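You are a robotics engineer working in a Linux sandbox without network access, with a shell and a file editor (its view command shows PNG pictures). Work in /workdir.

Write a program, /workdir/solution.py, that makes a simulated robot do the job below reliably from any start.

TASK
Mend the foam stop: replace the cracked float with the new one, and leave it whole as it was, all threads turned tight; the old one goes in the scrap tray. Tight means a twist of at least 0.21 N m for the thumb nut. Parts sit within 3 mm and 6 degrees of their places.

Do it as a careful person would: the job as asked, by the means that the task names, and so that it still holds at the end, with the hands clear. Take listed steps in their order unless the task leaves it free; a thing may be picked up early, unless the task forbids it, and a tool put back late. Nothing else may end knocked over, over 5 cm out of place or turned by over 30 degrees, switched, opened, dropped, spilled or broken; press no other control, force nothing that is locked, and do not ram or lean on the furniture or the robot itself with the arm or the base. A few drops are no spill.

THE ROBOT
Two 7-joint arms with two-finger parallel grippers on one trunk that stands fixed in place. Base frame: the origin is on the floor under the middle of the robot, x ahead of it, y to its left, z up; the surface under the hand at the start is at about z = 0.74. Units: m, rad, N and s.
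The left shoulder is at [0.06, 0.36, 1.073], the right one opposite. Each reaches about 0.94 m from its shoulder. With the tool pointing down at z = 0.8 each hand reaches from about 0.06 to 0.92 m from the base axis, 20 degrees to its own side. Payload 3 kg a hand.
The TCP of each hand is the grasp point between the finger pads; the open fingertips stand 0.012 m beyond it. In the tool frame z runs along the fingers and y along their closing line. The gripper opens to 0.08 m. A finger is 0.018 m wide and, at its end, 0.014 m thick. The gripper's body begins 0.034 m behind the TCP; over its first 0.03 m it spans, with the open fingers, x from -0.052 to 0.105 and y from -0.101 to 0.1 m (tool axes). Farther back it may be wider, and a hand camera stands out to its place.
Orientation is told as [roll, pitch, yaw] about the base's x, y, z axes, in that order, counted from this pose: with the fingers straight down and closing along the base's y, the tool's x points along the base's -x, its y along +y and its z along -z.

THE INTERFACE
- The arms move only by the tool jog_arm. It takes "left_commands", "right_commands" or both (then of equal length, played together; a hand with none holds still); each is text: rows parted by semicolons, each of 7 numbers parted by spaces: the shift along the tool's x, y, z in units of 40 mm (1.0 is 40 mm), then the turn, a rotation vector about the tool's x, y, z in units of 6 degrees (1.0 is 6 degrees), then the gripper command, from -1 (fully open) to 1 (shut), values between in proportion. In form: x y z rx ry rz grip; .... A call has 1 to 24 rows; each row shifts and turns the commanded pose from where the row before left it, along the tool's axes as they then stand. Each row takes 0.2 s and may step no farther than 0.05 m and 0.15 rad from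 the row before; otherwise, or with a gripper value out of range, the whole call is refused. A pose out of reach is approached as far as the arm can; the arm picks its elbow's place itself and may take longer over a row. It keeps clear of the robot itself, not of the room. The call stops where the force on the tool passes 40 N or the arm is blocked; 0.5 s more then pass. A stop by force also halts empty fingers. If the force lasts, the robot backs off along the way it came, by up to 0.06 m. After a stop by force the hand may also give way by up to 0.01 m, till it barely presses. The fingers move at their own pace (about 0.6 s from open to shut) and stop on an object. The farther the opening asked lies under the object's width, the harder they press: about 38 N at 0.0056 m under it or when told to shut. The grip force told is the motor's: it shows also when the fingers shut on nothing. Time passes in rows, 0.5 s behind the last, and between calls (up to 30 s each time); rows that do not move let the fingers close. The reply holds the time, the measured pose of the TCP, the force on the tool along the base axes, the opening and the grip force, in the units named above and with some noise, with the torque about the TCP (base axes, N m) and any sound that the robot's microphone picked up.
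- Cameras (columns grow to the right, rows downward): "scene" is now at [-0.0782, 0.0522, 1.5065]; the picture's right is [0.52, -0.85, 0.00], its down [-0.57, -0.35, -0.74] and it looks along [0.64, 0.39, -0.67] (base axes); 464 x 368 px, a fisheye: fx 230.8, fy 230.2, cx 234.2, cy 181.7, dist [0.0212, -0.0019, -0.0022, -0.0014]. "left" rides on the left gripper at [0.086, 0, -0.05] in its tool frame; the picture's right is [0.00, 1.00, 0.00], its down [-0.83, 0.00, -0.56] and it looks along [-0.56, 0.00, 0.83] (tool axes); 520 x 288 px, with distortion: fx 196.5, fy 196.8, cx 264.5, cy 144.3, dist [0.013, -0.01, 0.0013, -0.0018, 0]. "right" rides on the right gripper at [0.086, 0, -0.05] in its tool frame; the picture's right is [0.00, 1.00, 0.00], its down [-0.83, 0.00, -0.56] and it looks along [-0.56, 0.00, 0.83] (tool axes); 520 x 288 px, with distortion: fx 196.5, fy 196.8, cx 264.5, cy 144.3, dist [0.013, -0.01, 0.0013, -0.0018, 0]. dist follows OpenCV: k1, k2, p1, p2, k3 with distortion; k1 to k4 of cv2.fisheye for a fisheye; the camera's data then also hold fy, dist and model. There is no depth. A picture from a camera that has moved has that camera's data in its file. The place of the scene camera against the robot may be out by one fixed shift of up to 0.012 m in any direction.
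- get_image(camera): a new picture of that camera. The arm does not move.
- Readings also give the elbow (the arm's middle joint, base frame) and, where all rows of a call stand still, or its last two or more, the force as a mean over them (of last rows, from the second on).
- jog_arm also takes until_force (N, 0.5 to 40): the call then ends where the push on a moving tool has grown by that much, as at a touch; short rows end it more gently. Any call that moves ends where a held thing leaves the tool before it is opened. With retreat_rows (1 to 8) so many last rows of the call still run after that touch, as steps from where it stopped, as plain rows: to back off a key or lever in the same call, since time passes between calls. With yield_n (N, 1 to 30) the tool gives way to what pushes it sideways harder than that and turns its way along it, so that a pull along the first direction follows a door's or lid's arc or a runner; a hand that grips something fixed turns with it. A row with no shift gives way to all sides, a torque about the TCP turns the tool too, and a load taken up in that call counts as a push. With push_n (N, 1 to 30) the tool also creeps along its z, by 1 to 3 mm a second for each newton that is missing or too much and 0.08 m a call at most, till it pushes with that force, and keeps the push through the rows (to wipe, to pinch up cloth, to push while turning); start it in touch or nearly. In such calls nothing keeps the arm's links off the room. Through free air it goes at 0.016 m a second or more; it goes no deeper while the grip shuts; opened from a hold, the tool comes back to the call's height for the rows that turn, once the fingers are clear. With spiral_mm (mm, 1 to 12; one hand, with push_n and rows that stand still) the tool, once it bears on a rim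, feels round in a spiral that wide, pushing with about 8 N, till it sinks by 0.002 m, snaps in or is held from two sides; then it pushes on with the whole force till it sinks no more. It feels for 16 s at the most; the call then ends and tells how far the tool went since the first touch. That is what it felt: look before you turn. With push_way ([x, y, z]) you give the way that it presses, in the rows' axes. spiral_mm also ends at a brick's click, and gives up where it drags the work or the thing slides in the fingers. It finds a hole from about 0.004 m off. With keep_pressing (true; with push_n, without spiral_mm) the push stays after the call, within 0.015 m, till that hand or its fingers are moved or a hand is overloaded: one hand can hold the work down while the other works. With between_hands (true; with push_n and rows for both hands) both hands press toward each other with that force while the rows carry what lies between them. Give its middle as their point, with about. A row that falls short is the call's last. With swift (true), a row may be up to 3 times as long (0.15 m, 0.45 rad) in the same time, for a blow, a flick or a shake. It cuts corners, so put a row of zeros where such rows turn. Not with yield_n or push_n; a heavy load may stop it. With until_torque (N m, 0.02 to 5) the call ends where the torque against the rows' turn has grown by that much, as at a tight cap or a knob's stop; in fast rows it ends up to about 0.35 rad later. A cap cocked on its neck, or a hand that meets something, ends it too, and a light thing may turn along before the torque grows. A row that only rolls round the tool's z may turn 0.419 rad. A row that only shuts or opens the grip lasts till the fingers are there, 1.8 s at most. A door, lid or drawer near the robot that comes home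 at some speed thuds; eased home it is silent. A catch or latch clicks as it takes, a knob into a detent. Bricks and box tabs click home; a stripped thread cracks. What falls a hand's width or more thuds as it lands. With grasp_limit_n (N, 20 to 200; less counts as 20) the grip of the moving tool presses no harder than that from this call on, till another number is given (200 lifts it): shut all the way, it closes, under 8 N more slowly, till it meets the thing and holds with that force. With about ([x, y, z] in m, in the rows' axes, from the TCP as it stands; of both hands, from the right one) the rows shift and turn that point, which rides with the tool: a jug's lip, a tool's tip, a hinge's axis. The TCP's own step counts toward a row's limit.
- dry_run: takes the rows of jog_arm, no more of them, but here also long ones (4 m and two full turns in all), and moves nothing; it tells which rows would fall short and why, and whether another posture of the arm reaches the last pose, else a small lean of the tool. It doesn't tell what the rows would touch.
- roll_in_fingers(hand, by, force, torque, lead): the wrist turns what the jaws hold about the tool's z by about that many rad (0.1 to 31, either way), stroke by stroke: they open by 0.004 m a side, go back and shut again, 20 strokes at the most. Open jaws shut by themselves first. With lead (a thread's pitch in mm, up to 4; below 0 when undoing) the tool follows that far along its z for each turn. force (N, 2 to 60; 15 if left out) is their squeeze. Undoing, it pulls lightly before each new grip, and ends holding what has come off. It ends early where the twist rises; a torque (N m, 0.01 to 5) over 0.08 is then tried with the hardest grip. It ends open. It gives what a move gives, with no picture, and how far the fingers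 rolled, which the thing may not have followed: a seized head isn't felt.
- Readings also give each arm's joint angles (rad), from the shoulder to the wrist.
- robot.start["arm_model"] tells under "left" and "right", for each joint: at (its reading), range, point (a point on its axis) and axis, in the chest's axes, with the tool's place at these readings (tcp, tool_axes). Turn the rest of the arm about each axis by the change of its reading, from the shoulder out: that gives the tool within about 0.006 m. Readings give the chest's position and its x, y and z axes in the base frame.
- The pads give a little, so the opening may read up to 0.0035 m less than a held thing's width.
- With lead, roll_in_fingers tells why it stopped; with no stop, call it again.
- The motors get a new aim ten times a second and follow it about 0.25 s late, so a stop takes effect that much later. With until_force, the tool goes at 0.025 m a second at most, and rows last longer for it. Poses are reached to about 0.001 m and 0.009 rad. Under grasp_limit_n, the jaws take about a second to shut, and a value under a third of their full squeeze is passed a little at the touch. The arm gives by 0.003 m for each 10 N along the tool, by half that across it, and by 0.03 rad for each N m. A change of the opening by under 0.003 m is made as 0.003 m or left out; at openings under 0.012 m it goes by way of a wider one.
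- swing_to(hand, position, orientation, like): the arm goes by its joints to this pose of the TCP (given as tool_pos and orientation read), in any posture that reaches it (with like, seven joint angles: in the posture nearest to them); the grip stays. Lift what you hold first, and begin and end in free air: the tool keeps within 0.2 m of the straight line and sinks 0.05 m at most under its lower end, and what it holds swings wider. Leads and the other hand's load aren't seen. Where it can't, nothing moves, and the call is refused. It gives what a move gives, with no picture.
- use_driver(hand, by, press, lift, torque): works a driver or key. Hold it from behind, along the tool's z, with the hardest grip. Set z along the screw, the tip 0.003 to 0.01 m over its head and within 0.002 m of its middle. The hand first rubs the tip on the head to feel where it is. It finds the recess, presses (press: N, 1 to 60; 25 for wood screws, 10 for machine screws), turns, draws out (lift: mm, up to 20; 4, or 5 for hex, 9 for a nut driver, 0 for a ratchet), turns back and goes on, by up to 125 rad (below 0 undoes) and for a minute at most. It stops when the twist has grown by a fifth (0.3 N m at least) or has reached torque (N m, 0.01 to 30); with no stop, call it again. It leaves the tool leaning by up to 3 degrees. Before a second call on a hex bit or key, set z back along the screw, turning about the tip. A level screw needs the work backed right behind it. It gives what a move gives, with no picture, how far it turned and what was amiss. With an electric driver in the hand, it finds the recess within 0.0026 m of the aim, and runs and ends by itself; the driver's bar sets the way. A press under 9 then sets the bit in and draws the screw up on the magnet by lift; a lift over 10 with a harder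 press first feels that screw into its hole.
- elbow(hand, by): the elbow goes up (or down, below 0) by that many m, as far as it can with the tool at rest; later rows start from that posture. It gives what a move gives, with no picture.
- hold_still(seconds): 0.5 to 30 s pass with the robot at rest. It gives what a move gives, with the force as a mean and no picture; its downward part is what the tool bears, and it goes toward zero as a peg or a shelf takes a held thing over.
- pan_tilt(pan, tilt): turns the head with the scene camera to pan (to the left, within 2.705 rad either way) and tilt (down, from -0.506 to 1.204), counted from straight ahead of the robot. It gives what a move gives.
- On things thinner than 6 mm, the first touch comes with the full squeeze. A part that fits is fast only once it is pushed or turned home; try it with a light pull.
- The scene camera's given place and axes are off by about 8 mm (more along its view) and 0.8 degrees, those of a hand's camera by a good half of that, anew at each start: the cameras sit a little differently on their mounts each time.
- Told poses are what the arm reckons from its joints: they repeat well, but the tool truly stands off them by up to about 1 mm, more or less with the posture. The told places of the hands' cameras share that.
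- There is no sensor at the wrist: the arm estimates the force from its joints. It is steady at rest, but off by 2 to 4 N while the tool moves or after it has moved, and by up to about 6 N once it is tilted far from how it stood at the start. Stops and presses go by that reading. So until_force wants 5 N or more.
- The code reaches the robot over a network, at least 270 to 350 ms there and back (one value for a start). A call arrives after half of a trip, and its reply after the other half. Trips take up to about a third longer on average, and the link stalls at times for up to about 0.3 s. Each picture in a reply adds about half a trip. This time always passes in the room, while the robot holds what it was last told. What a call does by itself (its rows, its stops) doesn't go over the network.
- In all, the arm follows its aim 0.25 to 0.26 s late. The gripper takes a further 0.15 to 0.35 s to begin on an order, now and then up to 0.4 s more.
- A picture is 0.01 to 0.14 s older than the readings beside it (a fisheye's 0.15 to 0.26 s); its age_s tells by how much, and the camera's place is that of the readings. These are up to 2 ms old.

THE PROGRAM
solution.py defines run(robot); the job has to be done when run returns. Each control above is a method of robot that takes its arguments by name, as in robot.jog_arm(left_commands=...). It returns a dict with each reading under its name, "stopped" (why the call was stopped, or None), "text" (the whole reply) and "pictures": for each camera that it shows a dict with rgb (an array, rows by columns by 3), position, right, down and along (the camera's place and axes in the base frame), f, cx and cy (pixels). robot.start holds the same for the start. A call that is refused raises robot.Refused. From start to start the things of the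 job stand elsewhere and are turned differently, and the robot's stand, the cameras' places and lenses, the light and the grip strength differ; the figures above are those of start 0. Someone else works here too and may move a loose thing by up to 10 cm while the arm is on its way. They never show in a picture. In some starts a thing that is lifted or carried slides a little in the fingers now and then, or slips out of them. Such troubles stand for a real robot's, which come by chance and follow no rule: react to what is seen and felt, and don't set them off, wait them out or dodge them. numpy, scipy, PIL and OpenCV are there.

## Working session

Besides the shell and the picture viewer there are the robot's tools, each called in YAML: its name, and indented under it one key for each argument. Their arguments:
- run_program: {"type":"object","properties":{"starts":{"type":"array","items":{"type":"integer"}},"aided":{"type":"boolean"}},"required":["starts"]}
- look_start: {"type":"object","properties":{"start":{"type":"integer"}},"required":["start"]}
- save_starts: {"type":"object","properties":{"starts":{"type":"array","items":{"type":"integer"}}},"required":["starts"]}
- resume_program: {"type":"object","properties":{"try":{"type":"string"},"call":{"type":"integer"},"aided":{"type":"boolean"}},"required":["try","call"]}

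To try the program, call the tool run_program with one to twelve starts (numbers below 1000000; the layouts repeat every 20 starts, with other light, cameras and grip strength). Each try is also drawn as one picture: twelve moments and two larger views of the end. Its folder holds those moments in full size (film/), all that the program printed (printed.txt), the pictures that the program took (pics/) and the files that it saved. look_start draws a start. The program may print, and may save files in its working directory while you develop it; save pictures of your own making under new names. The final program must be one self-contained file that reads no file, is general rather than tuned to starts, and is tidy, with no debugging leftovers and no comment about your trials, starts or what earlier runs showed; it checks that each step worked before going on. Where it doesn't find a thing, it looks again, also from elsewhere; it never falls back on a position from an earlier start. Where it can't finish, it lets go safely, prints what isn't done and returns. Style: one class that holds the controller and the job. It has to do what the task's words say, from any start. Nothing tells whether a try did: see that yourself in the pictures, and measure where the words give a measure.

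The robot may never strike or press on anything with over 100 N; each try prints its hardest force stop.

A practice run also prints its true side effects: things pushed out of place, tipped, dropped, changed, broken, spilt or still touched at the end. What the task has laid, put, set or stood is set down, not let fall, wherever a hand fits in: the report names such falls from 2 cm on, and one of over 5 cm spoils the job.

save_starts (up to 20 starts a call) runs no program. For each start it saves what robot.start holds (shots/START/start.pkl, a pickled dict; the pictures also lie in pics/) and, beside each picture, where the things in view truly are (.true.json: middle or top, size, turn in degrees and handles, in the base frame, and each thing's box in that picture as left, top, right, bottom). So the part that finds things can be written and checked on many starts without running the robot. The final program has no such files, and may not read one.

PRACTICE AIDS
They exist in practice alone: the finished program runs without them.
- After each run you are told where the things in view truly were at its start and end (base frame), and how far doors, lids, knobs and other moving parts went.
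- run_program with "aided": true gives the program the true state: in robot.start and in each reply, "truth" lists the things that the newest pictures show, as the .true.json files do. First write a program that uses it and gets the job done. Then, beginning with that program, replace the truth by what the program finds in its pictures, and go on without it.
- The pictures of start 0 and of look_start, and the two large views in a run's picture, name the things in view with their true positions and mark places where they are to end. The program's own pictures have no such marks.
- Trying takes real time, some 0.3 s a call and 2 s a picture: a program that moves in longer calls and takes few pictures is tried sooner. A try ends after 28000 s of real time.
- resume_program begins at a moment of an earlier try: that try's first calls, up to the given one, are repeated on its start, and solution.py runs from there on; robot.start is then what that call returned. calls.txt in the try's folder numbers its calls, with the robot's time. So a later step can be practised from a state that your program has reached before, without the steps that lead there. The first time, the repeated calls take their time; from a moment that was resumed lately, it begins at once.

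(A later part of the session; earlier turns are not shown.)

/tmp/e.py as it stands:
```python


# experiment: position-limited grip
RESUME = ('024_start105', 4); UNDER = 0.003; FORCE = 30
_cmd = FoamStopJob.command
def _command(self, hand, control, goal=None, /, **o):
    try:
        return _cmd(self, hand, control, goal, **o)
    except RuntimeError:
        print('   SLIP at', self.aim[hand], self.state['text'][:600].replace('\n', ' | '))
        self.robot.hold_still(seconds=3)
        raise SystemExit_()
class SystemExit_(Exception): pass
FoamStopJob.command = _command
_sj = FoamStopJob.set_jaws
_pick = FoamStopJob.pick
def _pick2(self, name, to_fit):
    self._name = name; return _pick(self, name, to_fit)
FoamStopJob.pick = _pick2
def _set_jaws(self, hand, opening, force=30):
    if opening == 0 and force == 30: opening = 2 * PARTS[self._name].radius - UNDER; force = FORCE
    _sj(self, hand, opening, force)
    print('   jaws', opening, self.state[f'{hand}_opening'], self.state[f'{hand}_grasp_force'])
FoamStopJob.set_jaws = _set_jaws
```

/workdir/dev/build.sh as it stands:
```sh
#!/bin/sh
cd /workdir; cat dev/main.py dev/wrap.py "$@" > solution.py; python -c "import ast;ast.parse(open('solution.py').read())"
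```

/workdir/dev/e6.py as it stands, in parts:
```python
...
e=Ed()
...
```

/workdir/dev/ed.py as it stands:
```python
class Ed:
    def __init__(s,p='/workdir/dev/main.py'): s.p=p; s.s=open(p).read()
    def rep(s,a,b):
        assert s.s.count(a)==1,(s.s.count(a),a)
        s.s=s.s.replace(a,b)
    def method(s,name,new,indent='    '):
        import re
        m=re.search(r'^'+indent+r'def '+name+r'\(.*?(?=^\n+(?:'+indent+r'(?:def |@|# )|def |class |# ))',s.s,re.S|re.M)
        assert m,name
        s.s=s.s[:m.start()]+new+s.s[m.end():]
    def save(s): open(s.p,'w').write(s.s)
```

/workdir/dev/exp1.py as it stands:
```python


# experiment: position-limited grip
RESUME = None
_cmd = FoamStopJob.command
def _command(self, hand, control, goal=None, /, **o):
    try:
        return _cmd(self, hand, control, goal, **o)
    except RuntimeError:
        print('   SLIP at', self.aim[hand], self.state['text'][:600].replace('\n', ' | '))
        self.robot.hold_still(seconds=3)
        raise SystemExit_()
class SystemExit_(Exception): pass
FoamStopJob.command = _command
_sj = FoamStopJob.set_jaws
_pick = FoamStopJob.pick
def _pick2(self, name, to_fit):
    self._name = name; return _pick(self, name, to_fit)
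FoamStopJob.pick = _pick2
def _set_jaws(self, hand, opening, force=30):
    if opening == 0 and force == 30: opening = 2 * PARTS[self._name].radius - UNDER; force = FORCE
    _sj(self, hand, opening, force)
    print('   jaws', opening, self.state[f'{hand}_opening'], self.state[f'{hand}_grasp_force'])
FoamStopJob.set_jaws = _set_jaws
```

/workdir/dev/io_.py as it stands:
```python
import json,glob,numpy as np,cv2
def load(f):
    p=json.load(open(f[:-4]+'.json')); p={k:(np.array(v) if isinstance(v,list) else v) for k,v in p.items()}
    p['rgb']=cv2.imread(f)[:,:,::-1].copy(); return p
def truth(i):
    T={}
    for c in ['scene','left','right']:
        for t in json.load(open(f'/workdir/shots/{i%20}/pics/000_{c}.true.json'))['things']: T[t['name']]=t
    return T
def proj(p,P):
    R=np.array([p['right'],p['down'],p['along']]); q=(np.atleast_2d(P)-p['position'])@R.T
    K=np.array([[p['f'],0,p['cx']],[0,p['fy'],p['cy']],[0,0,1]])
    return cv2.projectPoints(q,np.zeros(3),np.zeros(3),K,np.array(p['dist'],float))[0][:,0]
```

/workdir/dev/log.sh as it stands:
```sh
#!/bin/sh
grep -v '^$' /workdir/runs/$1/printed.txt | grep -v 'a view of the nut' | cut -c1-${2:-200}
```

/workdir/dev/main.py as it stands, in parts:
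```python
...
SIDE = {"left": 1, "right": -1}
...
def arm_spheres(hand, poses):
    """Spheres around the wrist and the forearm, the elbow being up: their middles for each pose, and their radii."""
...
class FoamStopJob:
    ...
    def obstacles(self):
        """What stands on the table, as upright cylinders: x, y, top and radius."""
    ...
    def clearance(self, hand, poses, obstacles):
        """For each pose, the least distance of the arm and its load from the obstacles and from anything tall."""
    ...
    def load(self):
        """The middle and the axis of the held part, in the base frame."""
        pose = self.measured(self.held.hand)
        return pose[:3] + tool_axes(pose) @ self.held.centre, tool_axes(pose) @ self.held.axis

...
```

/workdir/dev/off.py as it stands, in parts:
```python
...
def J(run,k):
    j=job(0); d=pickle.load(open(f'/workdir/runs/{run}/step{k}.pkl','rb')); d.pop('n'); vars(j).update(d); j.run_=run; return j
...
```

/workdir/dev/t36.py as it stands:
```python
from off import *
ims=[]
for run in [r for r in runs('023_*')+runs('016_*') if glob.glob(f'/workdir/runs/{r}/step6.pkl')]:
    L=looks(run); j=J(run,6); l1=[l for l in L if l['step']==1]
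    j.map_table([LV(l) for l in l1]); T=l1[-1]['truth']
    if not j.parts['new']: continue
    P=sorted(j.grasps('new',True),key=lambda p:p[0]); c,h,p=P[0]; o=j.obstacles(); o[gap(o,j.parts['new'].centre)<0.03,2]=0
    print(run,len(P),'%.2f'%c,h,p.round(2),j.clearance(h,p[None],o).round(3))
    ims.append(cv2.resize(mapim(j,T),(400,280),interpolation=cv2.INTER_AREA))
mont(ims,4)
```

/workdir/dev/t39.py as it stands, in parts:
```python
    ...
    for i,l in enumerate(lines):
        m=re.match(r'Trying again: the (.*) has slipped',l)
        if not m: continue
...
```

```bash
cd /workdir/dev; ./log.sh 025_start105 900 | head -20; python - <<'EOF'
import pickle
A,L=pickle.load(open('/workdir/runs/024_start105/data.pkl','rb'))
for i,a in enumerate(A):
    if 0.38<a['right_tool_pos'][0]<0.53 and a['right_tool_pos'][2]>0.97 and 60<i<100: print(i,a['right_tool_pos'],a['right_orientation'])
EOF
ls ../runs/025_start105 ../runs/025_start105/film
```

```text
=== step 4 at call 83
[83 t=321] pick tube False
[84 t=321]   choose the sight tube: right [0.5237 0.0497 0.8481 0.     0.87   2.5562] cost [0.91] of 42
[88 t=332]   lower right: by 0.1077 touched False z 0.8481 F [-0.9, -0.1, 1.2]
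   jaws 0.047599999999999996 0.0502 18.8
[91 t=336]   inspect : tube sc 0.35 0.48 c [-19.6794   0.      13.9134] ax [ 0.7676  0.     -0.641 ]
[91 t=336] put_aside 
[92 t=336]   choose a free place for the sight tube: right [0.395  0.1814 0.8037 0.     0.87   2.8525] cost [1.57] of 293
   [93 t=340] jog_arm stopped: stopped in row 8 (right hand): the held thing left the tool; the commanded pose is now the measured one
   SLIP at [0.4049 0.1712 0.9864 0.005  0.871  2.829 ] time_s: 340.5 | left_tool_pos: [0.3596, 0.47, 1.101] | left_orientation: [0.005, 0.005, -0.298] | left_ft_force: [-0.6, 1.5, -1.0] | left_ft_torque: [-0.12, -0.23, 0.1] | left_opening: 0.0799 | left_grasp_force: 0.0 | left_joint angles: [-0.164, -0.771, -0.157, 2.672, -0.122, 1.239, -0.536] | left_elbow: [-0.1021, 0.346, 1.3561] | right_tool_pos: [0.4049, 0.1712, 0.9864] | right_orientation: [0.005, 0.871, 2.829] | right_ft_force: [0.2, -0.3, 1.5] | right_ft_torque: [0.47, 0.12, -0.14] | right_opening: 0.0475 | right_grasp_force: 0.0 | right_joint angles: [0.45, 0.534, 0.876, 1.873, -1.332, 1.389, -0.932] | right_elbow: [0.2
Traceback (most recent call last):
  File "solution.py", line 1291, in _command
    return _cmd(self, hand, control, goal, **o)
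  File "solution.py", line 463, in command
    raise RuntimeError(f"the {PARTS[name].label} has slipped out of the fingers")
RuntimeError: the sight tube has slipped out of the fingers
During handling of the above exception, another exception occurred:
Traceback (most recent call last):
  File "solution.py", line 1279, in run
    FoamStopJob(_Spy(robot)).run()
62 [0.4851, 0.1196, 1.1001] [-0.002, 0.297, 2.848]
69 [0.4136, -0.1255, 1.0999] [-0.004, 0.298, 0.367]
99 [0.4261, -0.1216, 1.1003] [-0.002, 0.498, 0.365]
../runs/025_start105:
calls.txt
data.pkl
film
film.png
pics
printed.txt
solution.py
step4.pkl

../runs/025_start105/film:
00_0s.png
01_12s.png
02_26s.png
03_32s.png
04_43s.png
05_54s.png
06_70s.png
07_148s.png
08_272s.png
09_288s.png
10_321s.png
11_344s.png
```

```bash
cd /workdir/dev; cat > mk.sh <<'EOF'
#!/bin/sh
# mk.sh run step under force
sed "s/^RESUME = None/RESUME = ('$1', $2); UNDER = $3; FORCE = $4/" /workdir/dev/exp1.py > /tmp/e.py; /workdir/dev/build.sh /tmp/e.py; grep "=== step $2 " /workdir/runs/$1/printed.txt
EOF
chmod +x mk.sh; for r in 023_start75 023_start80 023_start83 023_start73 016_start43 016_start44; do echo $r; grep -E '=== step|slipped' ../runs/$r/printed.txt | tr '\n' ';' | sed 's/=== step//g; s/Trying again: the//g; s/has slipped out of the fingers/SLIP/g'; echo; done; ./mk.sh 024_start108 8 0.003 30
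```

```text
023_start75
 1 at call 0; 2 at call 46; 3 at call 66; 4 at call 83; 5 at call 100; 6 at call 126; new float SLIP.; new float SLIP.; 7 at call 208; 8 at call 231; 9 at call 251; 10 at call 271;
023_start80
 1 at call 0; 2 at call 46; 3 at call 66; 4 at call 83; 5 at call 100; 6 at call 126; 7 at call 149; sight tube SLIP.; 8 at call 207; 9 at call 227; 10 at call 251;
023_start83
 1 at call 0; 2 at call 46; thumb nut SLIP.; 3 at call 83; 4 at call 100; 5 at call 117; 6 at call 143; 7 at call 166; sight tube SLIP.; sight tube SLIP.; 8 at call 245; 9 at call 265; 10 at call 285;
023_start73
 1 at call 0; 2 at call 46; 3 at call 66; 4 at call 83; 5 at call 100; 6 at call 126; 7 at call 147; 8 at call 168; chamber head SLIP.; 9 at call 204; thumb nut SLIP.; thumb nut SLIP.; 10 at call 303;
016_start43
 1 survey () at call 0; 2 bring ('nut',) at call 46; 3 bring ('head',) at call 66; 4 bring ('tube',) at call 83; 5 bring ('old',) at call 100; 6 refit ('new',) at call 126; new float SLIP.; new float SLIP.; 7 refit ('tube',) at call 183; 8 refit ('head',) at call 204; 9 refit ('nut',) at call 224; 10 tighten () at call 247;
016_start44
 1 survey () at call 0; 2 bring ('nut',) at call 46; 3 bring ('head',) at call 67; 4 bring ('tube',) at call 84; 5 bring ('old',) at call 101; 6 refit ('new',) at call 127; new float SLIP.; 7 refit ('tube',) at call 164; 8 refit ('head',) at call 187; 9 refit ('nut',) at call 207; 10 tighten () at call 227;
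=== step 8 at call 175
```

resume_program:
  try: "024_start108"
  call: 175

```text
start 108: the program ran to its end; ended at 521 s after 10 calls; force stops 0; side effects: none; picture: runs/026_start108/film.png
truly, at the start (base frame, m): new float middle [0.514, 0.033, 0.759], turned 84.0 degrees; sight tube middle [0.625, 0.1, 0.825], turned -90.0 degrees; chamber head middle [0.625, 0.1, 0.87], turned -90.0 degrees; thumb nut middle [0.625, 0.1, 0.893], turned -90.0 degrees; cracked float middle [0.625, 0.1, 0.812], turned -90.0 degrees; fob scrap top [0.695, -0.059, 0.744], turned -78.0 degrees; scrap tray middle [0.695, -0.059, 0.754], turned -78.0 degrees
truly, at the end (base frame, m): new float middle [0.625, 0.099, 0.812], turned 65.0 degrees; sight tube middle [0.625, 0.1, 0.825], turned -94.0 degrees; chamber head middle [0.564, 0.389, 0.753], turned -92.0 degrees; thumb nut middle [0.562, 0.265, 0.75], turned -65.0 degrees; cracked float middle [0.695, -0.06, 0.763], turned -88.0 degrees; fob scrap top [0.695, -0.059, 0.744], turned -78.0 degrees; leaflet middle [0.88, 0.264, 0.873], turned -90.0 degrees
```

```bash
cd /workdir/dev; ./log.sh 026_start108 200 | grep -E 'jaws|SLIP|stopped'; ./mk.sh 023_start75 6 0.003 30
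```

```text
   jaws 0.0502 0.0529 18.7
   [184 t=517] jog_arm stopped: stopped in row 8 (left hand): the held thing left the tool; the commanded pose is now the measured one
   SLIP at [ 0.5636  0.3906  0.8409  0.0018  0.0011 -1.7741] time_s: 517.4 | left_tool_pos: [0.5632, 0.39, 0.8411] | left_orientation: [0.0, 0.0, -1.775] | left_ft_force: [0.9, -2.3, 1.9] | left_ft_to
    stopped = self.jog(hand, shifted(pose, (height - pose[2]) * UP), 0.012)
    stopped = self.command(hand, "jog_arm", part[-1], **self.rows(hand, part), **options)
=== step 6 at call 126
```

resume_program:
  try: "023_start75"
  call: 126

```text
start 75: the program ran to its end; ended at 793 s after 121 calls; force stops 0; side effects: none; picture: runs/027_start75/film.png
truly, at the start (base frame, m): new float middle [0.561, 0.275, 0.759], turned 154.0 degrees; sight tube middle [0.525, 0.1, 0.825], turned -90.0 degrees; chamber head middle [0.525, 0.1, 0.87], turned -90.0 degrees; thumb nut middle [0.525, 0.1, 0.893], turned -90.0 degrees; cracked float middle [0.525, 0.1, 0.812], turned -90.0 degrees; fob scrap top [0.606, -0.135, 0.744], turned -103.0 degrees; scrap tray middle [0.606, -0.135, 0.754], turned -103.0 degrees
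truly, at the end (base frame, m): new float middle [0.526, 0.1, 0.812], turned 134.0 degrees; sight tube middle [0.524, 0.1, 0.825], turned -75.0 degrees; chamber head middle [0.525, 0.1, 0.87], turned -119.0 degrees; thumb nut middle [0.525, 0.1, 0.893], turned -145.0 degrees; cracked float middle [0.603, -0.132, 0.763], turned -98.0 degrees; fob scrap top [0.607, -0.135, 0.744], turned -103.0 degrees
```

```bash
cd /workdir/dev; ./log.sh 027_start75 200 | grep -E 'jaws|SLIP|stopped'; ./mk.sh 023_start80 7 0.003 30
```

```text
   jaws 0.031000000000000003 0.0336 19.7
   jaws 0.0486 0.0485 0.1
   jaws 0.047599999999999996 0.0504 19.7
   jaws 0.0654 0.0653 0.2
   jaws 0.0502 0.0538 18.5
   jaws 0.0688 0.0689 0.1
   jaws 0.029799999999999997 0.0323 18.9
   jaws 0.0473 0.0473 0.1
   [232 t=764] roll_in_fingers stopped: the twist at the wrist rose to the torque asked for
   jaws 0 0.0311 40.4
   jaws 0.05 0.0504 0.1
=== step 7 at call 149
```

resume_program:
  try: "023_start80"
  call: 149

```text
start 80: the program ran to its end; ended at 473 s after 12 calls; force stops 0; side effects: none; picture: runs/028_start80/film.png
truly, at the start (base frame, m): new float middle [0.593, 0.144, 0.759], turned -22.0 degrees; sight tube middle [0.525, 0.1, 0.825], turned -90.0 degrees; chamber head middle [0.525, 0.1, 0.87], turned -90.0 degrees; thumb nut middle [0.525, 0.1, 0.893], turned -90.0 degrees; cracked float middle [0.525, 0.1, 0.812], turned -90.0 degrees; fob scrap top [0.669, -0.077, 0.744], turned -93.0 degrees
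truly, at the end (base frame, m): new float middle [0.526, 0.1, 0.812], turned -59.0 degrees; sight tube middle [0.304, -0.283, 0.766], turned 39.0 degrees; chamber head middle [0.477, -0.067, 0.753], turned -103.0 degrees; thumb nut middle [0.372, 0.077, 0.75], turned -107.0 degrees; cracked float middle [0.663, -0.071, 0.763], turned -80.0 degrees; fob scrap top [0.669, -0.077, 0.744], turned -93.0 degrees; scrap tray middle [0.669, -0.077, 0.754], turned -93.0 degrees
```

```bash
cd /workdir/dev; ./log.sh 028_start80 200 | grep -E 'jaws|SLIP|stopped'; ./mk.sh 023_start83 7 0.003 30
```

```text
   jaws 0.047599999999999996 0.0508 20.3
   [160 t=469] jog_arm stopped: stopped in row 8 (right hand): the held thing left the tool; the commanded pose is now the measured one
   SLIP at [ 0.5176 -0.1953  0.8889 -0.0017  0.8719  0.3466] time_s: 469.4 | left_tool_pos: [0.3617, 0.4701, 1.1003] | left_orientation: [0.0, 0.007, -0.302] | left_ft_force: [-0.7, 0.2, 0.5] | left_f
    stopped = self.jog(hand, shifted(pose, (height - pose[2]) * UP), 0.012)
    stopped = self.command(hand, "jog_arm", part[-1], **self.rows(hand, part), **options)
=== step 7 at call 166
```

resume_program:
  try: "023_start83"
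  call: 166

```text
start 83: the program ran to its end; ended at 538 s after 16 calls; force stops 0; side effects: none; picture: runs/029_start83/film.png
truly, at the start (base frame, m): new float middle [0.502, -0.017, 0.759], turned 36.0 degrees; sight tube middle [0.625, -0.1, 0.825], turned -90.0 degrees; chamber head middle [0.625, -0.1, 0.87], turned -90.0 degrees; thumb nut middle [0.625, -0.1, 0.893], turned -90.0 degrees; cracked float middle [0.625, -0.1, 0.812], turned -90.0 degrees; fob scrap top [0.812, -0.202, 0.744], turned -74.0 degrees
truly, at the end (base frame, m): new float middle [0.624, -0.101, 0.812], turned 8.0 degrees; sight tube middle [0.445, 0.049, 0.78], turned -93.0 degrees; chamber head middle [0.477, -0.133, 0.753], turned -131.0 degrees; thumb nut middle [0.582, -0.279, 0.75], turned 29.0 degrees; cracked float middle [0.808, -0.2, 0.763], turned -72.0 degrees; fob scrap top [0.813, -0.202, 0.744], turned -74.0 degrees
```

```bash
cd /workdir/dev; ./log.sh 029_start83 200 | grep -E 'jaws|SLIP|stopped'; ./mk.sh 023_start73 9 0.003 30
```

```text
   jaws 0.047599999999999996 0.0507 20.4
   [181 t=534] jog_arm stopped: stopped in row 4 (right hand): the held thing left the tool; the commanded pose is now the measured one
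   SLIP at [0.4721 0.0269 0.986  0.     0.874  2.217 ] time_s: 533.8 | left_tool_pos: [0.3605, 0.4698, 1.1008] | left_orientation: [0.003, 0.004, -0.302] | left_ft_force: [-0.5, -1.7, -0.1] | left_ft_
    stopped = self.jog(hand, goal, stride or (0.025 if self.held else 0.045), 0.1 if self.held else 0.13)
    stopped = self.command(hand, "jog_arm", part[-1], **self.rows(hand, part), **options)
=== step 9 at call 204
```

resume_program:
  try: "023_start73"
  call: 204

```text
start 73: the program ran to its end; ended at 576 s after 14 calls; force stops 0; side effects: none; picture: runs/030_start73/film.png
truly, at the start (base frame, m): new float middle [0.368, 0.208, 0.759], turned -126.0 degrees; sight tube middle [0.525, 0.1, 0.825], turned -90.0 degrees; chamber head middle [0.525, 0.1, 0.87], turned -90.0 degrees; thumb nut middle [0.525, 0.1, 0.893], turned -90.0 degrees; cracked float middle [0.525, 0.1, 0.812], turned -90.0 degrees; fob scrap top [0.626, -0.124, 0.744], turned -81.0 degrees; scrap tray middle [0.626, -0.124, 0.754], turned -81.0 degrees
truly, at the end (base frame, m): new float middle [0.524, 0.101, 0.812], turned -127.0 degrees; sight tube middle [0.524, 0.1, 0.825], turned -72.0 degrees; chamber head middle [0.525, 0.1, 0.87], turned -139.0 degrees; thumb nut middle [0.454, 0.078, 0.75], turned -68.0 degrees; cracked float middle [0.623, -0.125, 0.763], turned -83.0 degrees; fob scrap top [0.627, -0.124, 0.744], turned -80.0 degrees; scrap tray middle [0.627, -0.124, 0.754], turned -80.0 degrees; leaflet middle [0.865, 0.285, 0.873], turned -82.0 degrees
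```

```bash
cd /workdir/dev; ./log.sh 030_start73 200 | grep -E 'jaws|SLIP|stopped'; ./mk.sh 024_start106 5 0.003 30
```

```text
   jaws 0.029799999999999997 0.0321 17.9
   [217 t=572] jog_arm stopped: stopped in row 6 (right hand): the held thing left the tool; the commanded pose is now the measured one
   SLIP at [ 0.4941  0.0893  0.9488  0.005  -0.005   2.382 ] time_s: 571.8 | left_tool_pos: [0.3596, 0.4697, 1.0994] | left_orientation: [0.004, 0.004, -0.3] | left_ft_force: [1.4, 1.4, -1.7] | left_f
    stopped = self.jog(hand, goal, stride or (0.025 if self.held else 0.045), 0.1 if self.held else 0.13)
    stopped = self.command(hand, "jog_arm", part[-1], **self.rows(hand, part), **options)
=== step 5 at call 104
```

resume_program:
  try: "024_start106"
  call: 104

```text
start 106: the program ran to its end; ended at 396 s after 9 calls; force stops 0; side effects: fob worn was dropped, not set down; picture: runs/031_start106/film.png
truly, at the start (base frame, m): new float middle [0.427, 0.257, 0.759], turned -119.0 degrees; sight tube middle [0.525, 0.15, 0.825], turned -90.0 degrees; chamber head middle [0.525, 0.15, 0.87], turned -90.0 degrees; thumb nut middle [0.525, 0.15, 0.893], turned -90.0 degrees; cracked float middle [0.525, 0.15, 0.812], turned -90.0 degrees; fob scrap top [0.561, -0.041, 0.744], turned -64.0 degrees; scrap tray middle [0.561, -0.041, 0.754], turned -64.0 degrees
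truly, at the end (base frame, m): new float middle [0.427, 0.257, 0.759], turned -119.0 degrees; sight tube middle [0.415, -0.091, 0.78], turned -131.0 degrees; chamber head middle [0.393, 0.056, 0.753], turned -87.0 degrees; thumb nut middle [0.561, 0.329, 0.75], turned -63.0 degrees; cracked float middle [0.526, 0.151, 0.812], turned -81.0 degrees; fob scrap top [0.561, -0.041, 0.744], turned -64.0 degrees; scrap tray middle [0.561, -0.041, 0.754], turned -64.0 degrees; leaflet middle [0.896, 0.31, 0.873], turned -80.0 degrees
```

```bash
cd /workdir/dev; ./log.sh 031_start106 200 | grep -E 'jaws|SLIP|stopped|inspect'
```

```text
   jaws 0.031000000000000003 0.0328 18.5
   [112 t=392] jog_arm stopped: stopped in row 11 (right hand): the held thing left the tool; the commanded pose is now the measured one
   SLIP at [ 0.5249  0.1493  0.9481 -0.0059  0.8726  2.9199] time_s: 391.5 | left_tool_pos: [0.3595, 0.4703, 1.0992] | left_orientation: [0.0, 0.0, -0.3] | left_ft_force: [-0.7, 0.2, 0.1] | left_ft_to
    stopped = self.jog(hand, shifted(pose, (height - pose[2]) * UP), 0.012)
    stopped = self.command(hand, "jog_arm", part[-1], **self.rows(hand, part), **options)
```

```bash
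cd /workdir/dev; ./mk.sh 023_start80 7 0.0015 30
```

```text
=== step 7 at call 149
```

resume_program:
  try: "023_start80"
  call: 149

```text
start 80: the program ran to its end; ended at 548 s after 54 calls; force stops 0; side effects: fob knob is still touched; picture: runs/032_start80/film.png
truly, at the start (base frame, m): new float middle [0.593, 0.144, 0.759], turned -22.0 degrees; sight tube middle [0.525, 0.1, 0.825], turned -90.0 degrees; chamber head middle [0.525, 0.1, 0.87], turned -90.0 degrees; thumb nut middle [0.525, 0.1, 0.893], turned -90.0 degrees; cracked float middle [0.525, 0.1, 0.812], turned -90.0 degrees; fob scrap top [0.669, -0.077, 0.744], turned -93.0 degrees
truly, at the end (base frame, m): new float middle [0.526, 0.1, 0.812], turned -59.0 degrees; sight tube middle [0.525, 0.101, 0.825], turned 30.0 degrees; chamber head middle [0.525, 0.101, 0.87], turned -106.0 degrees; thumb nut middle [0.373, 0.077, 0.759], turned -108.0 degrees; cracked float middle [0.663, -0.071, 0.763], turned -80.0 degrees; fob scrap top [0.669, -0.077, 0.744], turned -93.0 degrees; scrap tray middle [0.669, -0.077, 0.754], turned -93.0 degrees
```

```bash
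cd /workdir/dev; ./log.sh 032_start80 200 | grep -E 'jaws|SLIP|stopped|inspect'; ./mk.sh 024_start105 4 0.0015 30
```

```text
   jaws 0.0491 0.0508 20.8
[161 t=470]   inspect : tube sc 0.84 0.84 c [-18.9399   0.      16.7019] ax [ 0.765   0.     -0.6441]
[166 t=480]   inspect : tube sc 0.58 0.6 c [-18.7084  -0.      16.4614] ax [ 0.765   0.     -0.6441]
[170 t=493]   inspect : tube sc 0.58 0.6 c [-19.068   -0.      16.8659] ax [ 0.765   0.     -0.6441]
   jaws 0.0658 0.0658 0.2
   jaws 0.0517 0.0537 16.9
[183 t=514]   inspect : head sc 0.61 0.62 c [ 0.6458 -0.      4.1188] ax [ 0.002  0.    -1.   ]
[187 t=519]   inspect : head sc 0.55 0.49 c [ 0.6522 -0.      3.1251] ax [ 0.002  0.    -1.   ]
[190 t=526]   inspect : head sc 0.52 0.49 c [ 0.6574 -0.      3.951 ] ax [ 0.002  0.    -1.   ]
   jaws 0.0687 0.0689 0.0
   jaws 0.031299999999999994 0.0316 11.8
   [202 t=544] jog_arm stopped: stopped in row 1 (right hand): the held thing left the tool; the commanded pose is now the measured one
   SLIP at [ 0.3721  0.0782  0.7625 -0.005   0.      2.526 ] time_s: 544.5 | left_tool_pos: [0.3614, 0.4702, 1.0999] | left_orientation: [0.0, 0.009, -0.302] | left_ft_force: [-0.5, -0.9, 0.0] | left_
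    stopped = self.jog(hand, shifted(pose, (height - pose[2]) * UP), 0.012)
    stopped = self.command(hand, "jog_arm", part[-1], **self.rows(hand, part), **options)
=== step 4 at call 83
```

resume_program:
  try: "024_start105"
  call: 83

```text
start 105: the program ran to its end; ended at 344 s after 11 calls; force stops 0; side effects: none; picture: runs/033_start105/film.png
truly, at the start (base frame, m): new float middle [0.521, 0.212, 0.759], turned -112.0 degrees; sight tube middle [0.525, 0.05, 0.825], turned -90.0 degrees; chamber head middle [0.525, 0.05, 0.87], turned -90.0 degrees; thumb nut middle [0.525, 0.05, 0.893], turned -90.0 degrees; cracked float middle [0.525, 0.05, 0.812], turned -90.0 degrees; fob scrap top [0.523, -0.22, 0.744], turned -68.0 degrees; leaflet middle [0.786, 0.192, 0.873], turned -63.0 degrees; scrap tray middle [0.523, -0.22, 0.754], turned -68.0 degrees
truly, at the end (base frame, m): new float middle [0.521, 0.212, 0.759], turned -112.0 degrees; sight tube middle [0.307, 0.251, 0.78], turned -178.0 degrees; chamber head middle [0.394, -0.07, 0.753], turned -90.0 degrees; thumb nut middle [0.371, 0.058, 0.75], turned -92.0 degrees; cracked float middle [0.525, 0.05, 0.812], turned -90.0 degrees; fob scrap top [0.523, -0.22, 0.744], turned -68.0 degrees; leaflet middle [0.786, 0.192, 0.873], turned -63.0 degrees
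```

```bash
cd /workdir/dev; ./log.sh 033_start105 200 | grep -E 'jaws|SLIP|stopped|inspect'; ./log.sh 027_start75 200 | sed -n '1,22p'; ./log.sh 023_start75 200 | sed -n '/=== step 6/,/slipped/p'
```

```text
   jaws 0.0491 0.0502 20.2
[91 t=336]   inspect : tube sc 0.42 0.53 c [-17.3443   0.      14.4057] ax [ 0.765   0.     -0.6441]
   [93 t=340] jog_arm stopped: stopped in row 8 (right hand): the held thing left the tool; the commanded pose is now the measured one
   SLIP at [0.4036 0.1702 0.9842 0.007  0.871  2.829 ] time_s: 340.3 | left_tool_pos: [0.3596, 0.4697, 1.1011] | left_orientation: [0.005, 0.005, -0.298] | left_ft_force: [0.5, 1.4, -0.8] | left_ft_to
    stopped = self.jog(hand, goal, stride or (0.025 if self.held else 0.045), 0.1 if self.held else 0.13)
    stopped = self.command(hand, "jog_arm", part[-1], **self.rows(hand, part), **options)
=== step 6 at call 126
[126 t=404] pick new True
[129 t=410]   choose the new float: left [0.5594 0.2735 0.7652 0.     0.87   0.6139] cost [0.48] of 143
[132 t=416]   confirm left new: sc 0.85 [0.5609 0.2745 0.7585] ax [0. 0. 1.] sure True
[134 t=423]   lower left: by 0.0845 touched False z 0.7654 F [-1.7, -0.3, -0.4]
[135 t=423]   confirm left new: sc 0.89 [0.5609 0.2743 0.7589] ax [0. 0. 1.] sure True
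   jaws 0.031000000000000003 0.0336 19.7
[138 t=428]   inspect : new sc 0.85 0.87 c [-8.6012 -0.      8.1153] ax [ 0.765  -0.     -0.6441]
[138 t=428] put_on_rod 
[139 t=428]   choose the rod: left [0.5262 0.1    0.8236 0.     0.87   0.2758] cost [0.19] of 21
[142 t=434]   inspect : new sc 0.81 0.81 c [-8.428 -0.     7.964] ax [ 0.765  -0.     -0.6441]
[145 t=446]   lower left: by 0.1332 touched True z 0.8233 F [-1.5, -1.1, 1.3]
[146 t=446]   inspect : new sc 0.64 0.64 c [-8.4659 -0.      8.0119] ax [ 0.765  -0.     -0.6441]
[146 t=446] release 
   jaws 0.0486 0.0485 0.1
[149 t=452]   confirm left new: sc 0.82 [0.5268 0.0995 0.8127] ax [0. 0. 1.] sure True
=== step 7 at call 149
[149 t=452] pick tube True
[153 t=458]   choose the sight tube: right [0.3923 0.2029 0.8043 0.     0.87   2.8701] cost [0.29] of 163
[156 t=466]   confirm right tube: sc 0.83 [0.3926 0.2028 0.7807] ax [0. 0. 1.] sure True
[158 t=472]   lower right: by 0.0845 touched False z 0.8048 F [1.1, 0.6, 0.6]
[159 t=472]   confirm right tube: sc 0.67 [0.392  0.2026 0.7797] ax [0. 0. 1.] sure True
=== step 6 at call 126
[126 t=403] pick new True
[129 t=410]   choose the new float: left [0.5594 0.2735 0.7652 0.     0.87   0.8757] cost [0.56] of 139
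[132 t=416]   confirm left new: sc 0.84 [0.5612 0.2745 0.7583] ax [0. 0. 1.] sure True err(mm) [ 0.2 -0.5 -0.7] tilt 0 yaw 154.0
[134 t=423]   lower left: by 0.0848 touched False z 0.7656 F [-1.4, 0.5, 1.1]
[135 t=423]   confirm left new: sc 0.92 [0.5609 0.2741 0.7589] ax [0. 0. 1.] sure True err(mm) [-0.1 -0.9 -0.1] tilt 0 yaw 154.0
   [137 t=428] jog_arm stopped: stopped in row 8 (left hand): the held thing left the tool; the commanded pose is now the measured one
Trying again: the new float has slipped out of the fingers.
```

```bash
cd /workdir/dev; ls; cat > t40.py <<'EOF'
from off import *
run='024_start107'
A,L=pickle.load(open(f'/workdir/runs/{run}/data.pkl','rb'))
j=J(run,6)
for i,a in enumerate(A):
    p=a['left_tool_pos']
    if abs(p[0]-0.618)<0.01 and abs(p[1]-0.287)<0.01 and p[2]<0.86:
        pose=np.r_[p,a['left_orientation']]
        m,r=arm_spheres('left',pose[None])
        print(i,pose,a['left_joint angles'],a['left_elbow'])
        if p[2]<0.79 and pose[5]<0:
            print(m[0],r); print('rod',j.rod['left']); print(j.clearance('left',pose[None],j.obstacles()[:2]))
st=pickle.load(open('/workdir/shots/7/start.pkl','rb')); print(st['arm_model']['left'])
print(json.load(open(glob.glob('/workdir/shots/7/pics/*scene*.true.json')[0])))
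EOF
python t40.py; cat ../runs/024_start107/calls.txt | sed -n '130,140p'; ls ../runs/024_start107/film
```

```text
build.sh
cand0.pkl
cand1.pkl
dbg.py
e1.py
e2.py
e3.py
e4.py
e5.py
e6.py
e7.py
e8.py
e9.py
ed.py
exp1.py
fault.py
fault2.py
io_.py
kin.py
lib0.py
lib1.py
log.sh
main.py
main_016b.py
main_019.py
main_020.py
main_022.py
main_024.py
main_e7.py
mk.sh
mont.py
off.py
t1.py
t10.py
t11.py
t12.py
t13.py
t14.py
t15.py
t16.py
t17.py
t18.py
t19.py
t2.py
t20.py
t21.py
t22.py
t23.py
t24.py
t25.py
t26.py
t27.py
t28.py
t29.py
t3.py
t30.py
t31.py
t32.py
t33.py
t34.py
t35.py
t36.py
t37.py
t38.py
t39.py
t4.py
t5.py
t6.py
t7.py
t8.py
t9.py
tw.py
vis.py
wrap.py
x1.py
80 [ 0.6165  0.2889  0.8507  0.      0.876  -0.913 ] [0.45, 0.784, -0.195, 1.543, -0.351, 1.566, -0.517] [0.3191, 0.253, 1.2399]
81 [ 0.6193  0.2859  0.8509  0.      0.874  -0.914 ] [0.45, 0.791, -0.194, 1.525, -0.349, 1.573, -0.517] [0.3199, 0.252, 1.2382]
82 [ 0.6226  0.2858  0.7854  0.005   0.869  -0.909 ] [0.431, 0.923, -0.18, 1.471, -0.339, 1.496, -0.485] [0.34, 0.2472, 1.199]
[[0.6864 0.2028 0.8738]
 [0.7143 0.1665 0.9126]
 [0.7375 0.1362 0.9449]
 [0.6551 0.1743 0.978 ]
 [0.6931 0.2328 1.0055]
 [0.6353 0.2601 1.0546]
 [0.5598 0.26   1.091 ]
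 [0.4716 0.2405 1.1181]
 [0.3801 0.2595 1.177 ]] [0.068 0.068 0.058 0.06  0.06  0.05  0.065 0.075 0.08 ]
rod [0.6248 0.1007 0.7402]
[0.0355]
83 [ 0.6262  0.2852  0.7847  0.01    0.862  -0.904 ] [0.429, 0.929, -0.178, 1.463, -0.337, 1.492, -0.483] [0.3401, 0.2479, 1.197]
[[0.6894 0.2026 0.8739]
 [0.7171 0.1665 0.9129]
 [0.7402 0.1363 0.9455]
 [0.6575 0.1744 0.9779]
 [0.6952 0.233  1.0054]
 [0.6371 0.2603 1.0542]
 [0.5614 0.2602 1.0901]
 [0.4731 0.2406 1.1168]
 [0.3812 0.2596 1.1751]] [0.068 0.068 0.058 0.06  0.06  0.05  0.065 0.075 0.08 ]
rod [0.6248 0.1007 0.7402]
[0.0337]
86 [ 0.6199  0.2866  0.8507 -0.007   0.873   0.644 ] [0.145, 0.799, -0.232, 1.506, 0.59, 1.665, 0.361] [0.3421, 0.3379, 1.2359]
87 [ 0.6198  0.2868  0.8505 -0.007   0.871   0.646 ] [0.145, 0.799, -0.232, 1.508, 0.59, 1.663, 0.361] [0.3421, 0.3379, 1.2359]
88 [ 0.6193  0.287   0.7657 -0.007   0.873   0.644 ] [0.145, 0.967, -0.227, 1.445, 0.625, 1.576, 0.311] [0.3649, 0.334, 1.1861]
89 [0.6187 0.2869 0.7663 0.005  0.866  0.655 ] [0.15, 0.96, -0.23, 1.454, 0.621, 1.569, 0.316] [0.3641, 0.333, 1.1881]
90 [0.6196 0.2868 0.8508 0.005  0.866  0.655 ] [0.155, 0.796, -0.243, 1.511, 0.59, 1.662, 0.365] [0.3419, 0.3361, 1.2371]
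{'at': [0.00175, -0.1124, -0.0014, 2.17712, -0.00052, 1.07704, 0.00157], 'range': [[-2.86234, 2.86234], [-1.72788, 1.72788], [-2.86234, 2.86234], [0.10472, 3.03687], [-2.86234, 2.86234], [-0.57596, 3.12414], [-3.64774, 2.07694]], 'point': [[0.06, 0.36, 0.0], [0.06, 0.36, 0.0], [0.0245, 0.3601, 0.314], [0.1065, 0.36, 0.3233], [0.4837, 0.3598, 0.2139], [0.4837, 0.3598, 0.2139], [0.5717, 0.3598, 0.1069]], 'axis': [[0.0, 0.0, -1.0], [0.0018, 1.0, 0.0], [0.1122, -0.0002, -0.9937], [0.0005, 1.0, -0.0001], [-0.8805, 0.0005, 0.474], [0.0008, 1.0, 0.0004], [0.0001, -0.0004, 1.0]], 'slides': [False, False, False, False, False, False, False], 'tcp': [0.5717, 0.3598, 0.0069], 'tool_axes': [[-1.0, -0.0007, 0.0001], [-0.0007, 1.0, 0.0004], [-0.0001, 0.0004, -1.0]]}
{'time_s': 0.0, 'things': [{'name': 'new float', 'centre': [0.619, 0.286, 0.759], 'size': [0.034, 0.034, 0.038], 'yaw': -152.0, 'tilt': 0, 'foot_top_z': [0.74, 0.778], 'box': [162, 235, 171, 245]}, {'name': 'sight tube', 'centre': [0.625, 0.1, 0.825], 'size': [0.051, 0.051, 0.08], 'yaw': -90.0, 'tilt': 0, 'foot_top_z': [0.785, 0.865], 'box': [199, 224, 213, 240]}, {'name': 'chamber head', 'centre': [0.625, 0.1, 0.87], 'size': [0.054, 0.054, 0.026], 'yaw': -90.0, 'tilt': 0, 'foot_top_z': [0.857, 0.883], 'box': [198, 216, 212, 227]}, {'name': 'thumb nut', 'centre': [0.625, 0.1, 0.893], 'size': [0.033, 0.033, 0.02], 'yaw': -90.0, 'tilt': 0, 'foot_top_z': [0.883, 0.903], 'box': [200, 213, 209, 221]}, {'name': 'cracked float', 'centre': [0.625, 0.1, 0.812], 'size': [0.034, 0.034, 0.038], 'yaw': -90.0, 'tilt': 0, 'foot_top_z': [0.793, 0.831], 'box': [203, 227, 210, 237]}, {'name': 'fob scrap', 'top': [0.747, 0.016, 0.744], 'size': [0.124, 0.094], 'yaw': -97.0}, {'name': 'leaflet', 'centre': [0.943, 0.403, 0.873], 'size': [0.42, 0.193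, 0.265], 'yaw': -67.0, 'tilt': 0, 'foot_top_z': [0.74, 1.005], 'box': [116, 144, 199, 221]}]}
130 399.7 s dry_run
131 403.9 s jog_arm
132 405.3 s jog_arm
133 405.7 s get_image
134 407.4 s jog_arm
135 411.5 s jog_arm
136 412.8 s jog_arm
137 415.2 s jog_arm
138 415.9 s dry_run
139 419.2 s jog_arm
140 420.2 s jog_arm
00_0s.png
01_18s.png
02_38s.png
03_56s.png
04_80s.png
05_215s.png
06_306s.png
07_360s.png
08_426s.png
09_500s.png
10_651s.png
11_774s.png
```

View /workdir/runs/024_start105/film/00_0s.png

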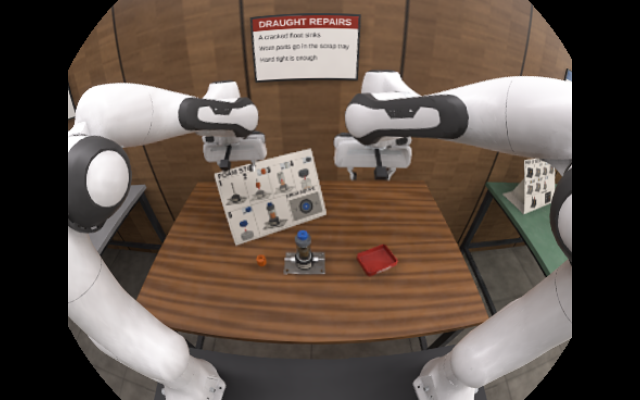

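```bash
cd /workdir/dev; cat kin.py | head -40; grep -l 'on something' ../runs/*/printed.txt; grep -h 'on something' ../runs/*/printed.txt | cut -c1-150 | sort | uniq | head -30; python - <<'EOF'
import pickle,numpy as np
st=pickle.load(open('/workdir/shots/7/start.pkl','rb')); print(st['arm_model']['right'])
EOF
```

```text
import pickle,sys
sys.path.insert(0,'dev')
from lib1 import *
S=pickle.load(open('shots/0/start.pkl','rb'))
class Arm:
    def __init__(s,h):
        m=S['arm_model'][h]; s.h=h
        s.at=np.array(m['at']); s.rng=np.array(m['range']); s.pt=np.array(m['point'])+[0,0,1.073]; s.ax=np.array(m['axis']); s.ax/=np.linalg.norm(s.ax,axis=1)[:,None]
        s.tcp=np.array(m['tcp'])+[0,0,1.073]; s.R=np.array(m['tool_axes']).T
    def fk(s,q):
        R=np.eye(3); t=np.zeros(3); P=[];A=[]
        for i in range(7):
            P.append(R@s.pt[i]+t); A.append(R@s.ax[i])
            r=cv2.Rodrigues(s.ax[i]*(q[i]-s.at[i]))[0]
            t=t+R@(s.pt[i]-r@s.pt[i]); R=R@r
        return R@s.tcp+t,R@s.R,np.array(P),np.array(A)
    def ik(s,p,Rt,q,it=30):
        mid=s.rng.mean(1); half=(s.rng[:,1]-s.rng[:,0])/2
        for k in range(it):
            x,R,P,A=s.fk(q)
            e=np.r_[p-x,0.3*cv2.Rodrigues(Rt@R.T)[0].ravel()]
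            J=np.vstack([np.cross(A,x-P).T,0.3*A.T])
            Ji=J.T@np.linalg.inv(J@J.T+1e-4*np.eye(6))
            g=-((q-mid)/half)**5*0.3; g[2]-=0.05*q[2]
            q=np.clip(q+np.clip(Ji@e+(np.eye(7)-Ji@J)@g,-.3,.3),s.rng[:,0],s.rng[:,1])
        x,R,P,A=s.fk(q)
        return q,np.linalg.norm(np.r_[p-x,0.3*cv2.Rodrigues(Rt@R.T)[0].ravel()]),np.linalg.svd(J)[1][-1],P
if __name__=='__main__':
    np.set_printoptions(precision=2,suppress=True,linewidth=200)
    a=Arm('right')
    for r in [0.35,0.45,0.55,0.65,0.75,0.85,0.92]:
      for z in [0.77,0.95]:
        line='r=%.2f z=%.2f '%(r,z)
        for rel in [-110,-90,60,90,120,150,180,195]:
            q=a.at.copy(); p=np.array([0.06+r,-0.36,z])
            p0=np.array([0.06+0.5,-0.36,1.0])
            for u in np.linspace(0,1,8): q,*_=a.ik(p0,att(np.radians(rel)*u,0),q,4)
            for u in np.linspace(0,1,8): q,e,sv,P=a.ik(p0+(p-p0)*u,att(np.radians(rel),np.radians(48)*u),q,8)
            m=np.minimum(q-a.rng[:,0],a.rng[:,1]-q)
            line+='| %d: %s '%(rel,'   --    ' if e>0.002 else '%.2f j%d %.2f'%(m.min(),m.argmin()+1,sv))
../runs/015_start43/printed.txt
../runs/024_start107/printed.txt
   [128 t=402] jog_arm stopped: stopped in row 5 (right hand): the arm was blocked (forearm on something outside); the commanded pose is now the measu
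   [135 t=412] jog_arm stopped: stopped in row 17 (left hand): the arm was blocked (forearm on something outside); the commanded pose is now the measu
   [136 t=413] jog_arm stopped: stopped in row 3 (left hand): the arm was blocked (forearm on something outside); the commanded pose is now the measur
   [138 t=417] jog_arm stopped: stopped in row 5 (right hand): the arm was blocked (forearm on something outside); the commanded pose is now the measu
   [198 t=506] jog_arm stopped: stopped in row 5 (right hand): the arm was blocked (forearm on something outside); the commanded pose is now the measu
Trying again: the right hand was stopped on its way: stopped in row 5 (right hand): the arm was blocked (forearm on something outside); the commanded 
{'at': [0.28257, -0.0007, 0.08063, 1.80554, 0.0, 1.33675, 0.3632], 'range': [[-2.86234, 2.86234], [-1.72788, 1.72788], [-2.86234, 2.86234], [0.10472, 3.03687], [-2.86234, 2.86234], [-0.57596, 3.12414], [-3.64774, 2.07694]], 'point': [[0.06, -0.36, 0.0], [0.06, -0.36, 0.0], [0.0598, -0.3601, 0.316], [0.1369, -0.3308, 0.3161], [0.5039, -0.1913, 0.3073], [0.5039, -0.1913, 0.3073], [0.5862, -0.16, 0.2002]], 'axis': [[0.0, 0.0, 1.0], [-0.2788, 0.9604, 0.0], [-0.0007, -0.0002, 1.0], [-0.3553, 0.9348, -0.0001], [0.9093, 0.3456, -0.2319], [-0.3553, 0.9348, -0.0001], [0.0, -0.0001, -1.0]], 'slides': [False, False, False, False, False, False, False], 'tcp': [0.5862, -0.16, 0.1002], 'tool_axes': [[-1.0, -0.0001, 0.0], [-0.0001, 1.0, -0.0001], [0.0, -0.0001, -1.0]]}
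```

```bash
cd /workdir/dev; python - <<'EOF'
from ed import Ed
e=Ed()
e.rep('''    spheres += [(wrist + way * back + aside * side, radius) for way, aside, radius in (''','''    spheres += [(wrist + way * back - aside * SIDE[hand] * side, radius) for way, aside, radius in (''')
e.save()
EOF
python t40.py | grep -A1 '^rod'; python t36.py; sed -n '/def _cmd/,$p' fault.py | head -5; cat fault.py
```

```text
rod [0.6248 0.1007 0.7402]
[-0.0047]
--
rod [0.6248 0.1007 0.7402]
[-0.0051]
023_start72 96 0.12 right [0.34 0.05 0.77 0.   0.87 3.06] [0.035]
023_start73 163 0.11 right [0.37 0.21 0.77 0.   0.87 2.91] [0.068]
023_start74 125 0.40 left [ 0.48  0.22  0.77  0.    0.87 -0.05] [0.035]
023_start75 141 0.48 left [0.56 0.27 0.77 0.   0.87 0.61] [0.036]
023_start76 60 0.50 left [ 0.55  0.03  0.77  0.    0.87 -2.43] [0.031]
023_start77 161 0.68 left [0.6  0.2  0.77 0.   0.87 0.49] [0.055]
023_start78 150 0.30 left [ 0.44  0.33  0.77  0.    0.87 -0.33] [0.03]
023_start79 31 1.34 left [ 0.69  0.27  0.77  0.    0.87 -2.76] [0.03]
023_start80 79 0.90 left [0.59 0.15 0.77 0.   0.87 0.66] [0.019]
023_start81 32 0.94 right [0.53 0.04 0.77 0.   0.87 2.28] [0.014]
023_start82 68 3.88 left [ 0.76 -0.05  0.77  0.    0.87  1.3 ] [0.005]
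023_start83 82 1.40 left [ 0.5  -0.02  0.77  0.    0.87 -2.28] [0.012]
016_start40 78 0.88 left [0.59 0.14 0.77 0.   0.87 0.66] [0.02]
016_start42 73 3.57 right [ 0.76 -0.05  0.77  0.    0.87 -1.16] [0.002]
016_start43 77 0.04 right [ 0.5  -0.02  0.77  0.    0.87  2.49] [0.039]
016_start44 107 0.06 right [0.41 0.12 0.77 0.   0.87 2.52] [0.042]
016_start47 149 0.84 left [0.62 0.29 0.77 0.   0.87 0.65] [0.053]
016_start49 110 0.60 right [0.42 0.23 0.77 0.   0.87 2.59] [0.042]
016_start50 53 0.77 left [ 0.67  0.22  0.77  0.    0.87 -2.57] [0.024]
016_start51 112 1.20 left [0.66 0.21 0.77 0.   0.87 1.07] [0.017]
016_start52 86 0.14 right [0.34 0.05 0.77 0.   0.87 3.06] [0.027]


# ---- practice only: lets parts fall on purpose, to exercise the recovery
PLAN = None
_move = FoamStopJob.move
def _faulty(self, hand, goal, stride=None):
    global PLAN, _rng
    if PLAN is None:
        _rng = np.random.default_rng(int(1e4 * abs(self.robot.start['left_tool_pos'][0] + 7 * self.robot.start['right_tool_pos'][1])) + SEED)
        PLAN = {k: _rng.choice(MODES) for k in STEPS if _rng.random() < CHANCE}
        print('PLAN', PLAN)
    if self.held and self._k in PLAN and gap(goal, self.aim[hand]) > 0.05:
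        mode = PLAN.pop(self._k); f = _rng.uniform(0.1, 0.95)
        mid = self.aim[hand] + f * (goal - self.aim[hand])
        _move(self, hand, mid)
        if mode == 'tip':
            mid = mid.copy(); mid[4] += -1.1 if mid[4] > 0.4 else 1.1; mid[2] = max(mid[2], 0.93 if gap(mid, self.rod[hand]) < 0.13 else 0.85)
            try: _move(self, hand, mid)
            except RuntimeError as t: print('   (fault move)', t)
        print(f'FAULT {mode} {self.held.name} at {self.aim[hand]}')
        self.set_jaws(hand, 0.08); self.set_jaws(hand, 0)
    return _move(self, hand, goal, stride)
FoamStopJob.move = _faulty
SEED, MODES, STEPS, CHANCE = 0, ['drop', 'tip'], range(2, 10), 0.6
```

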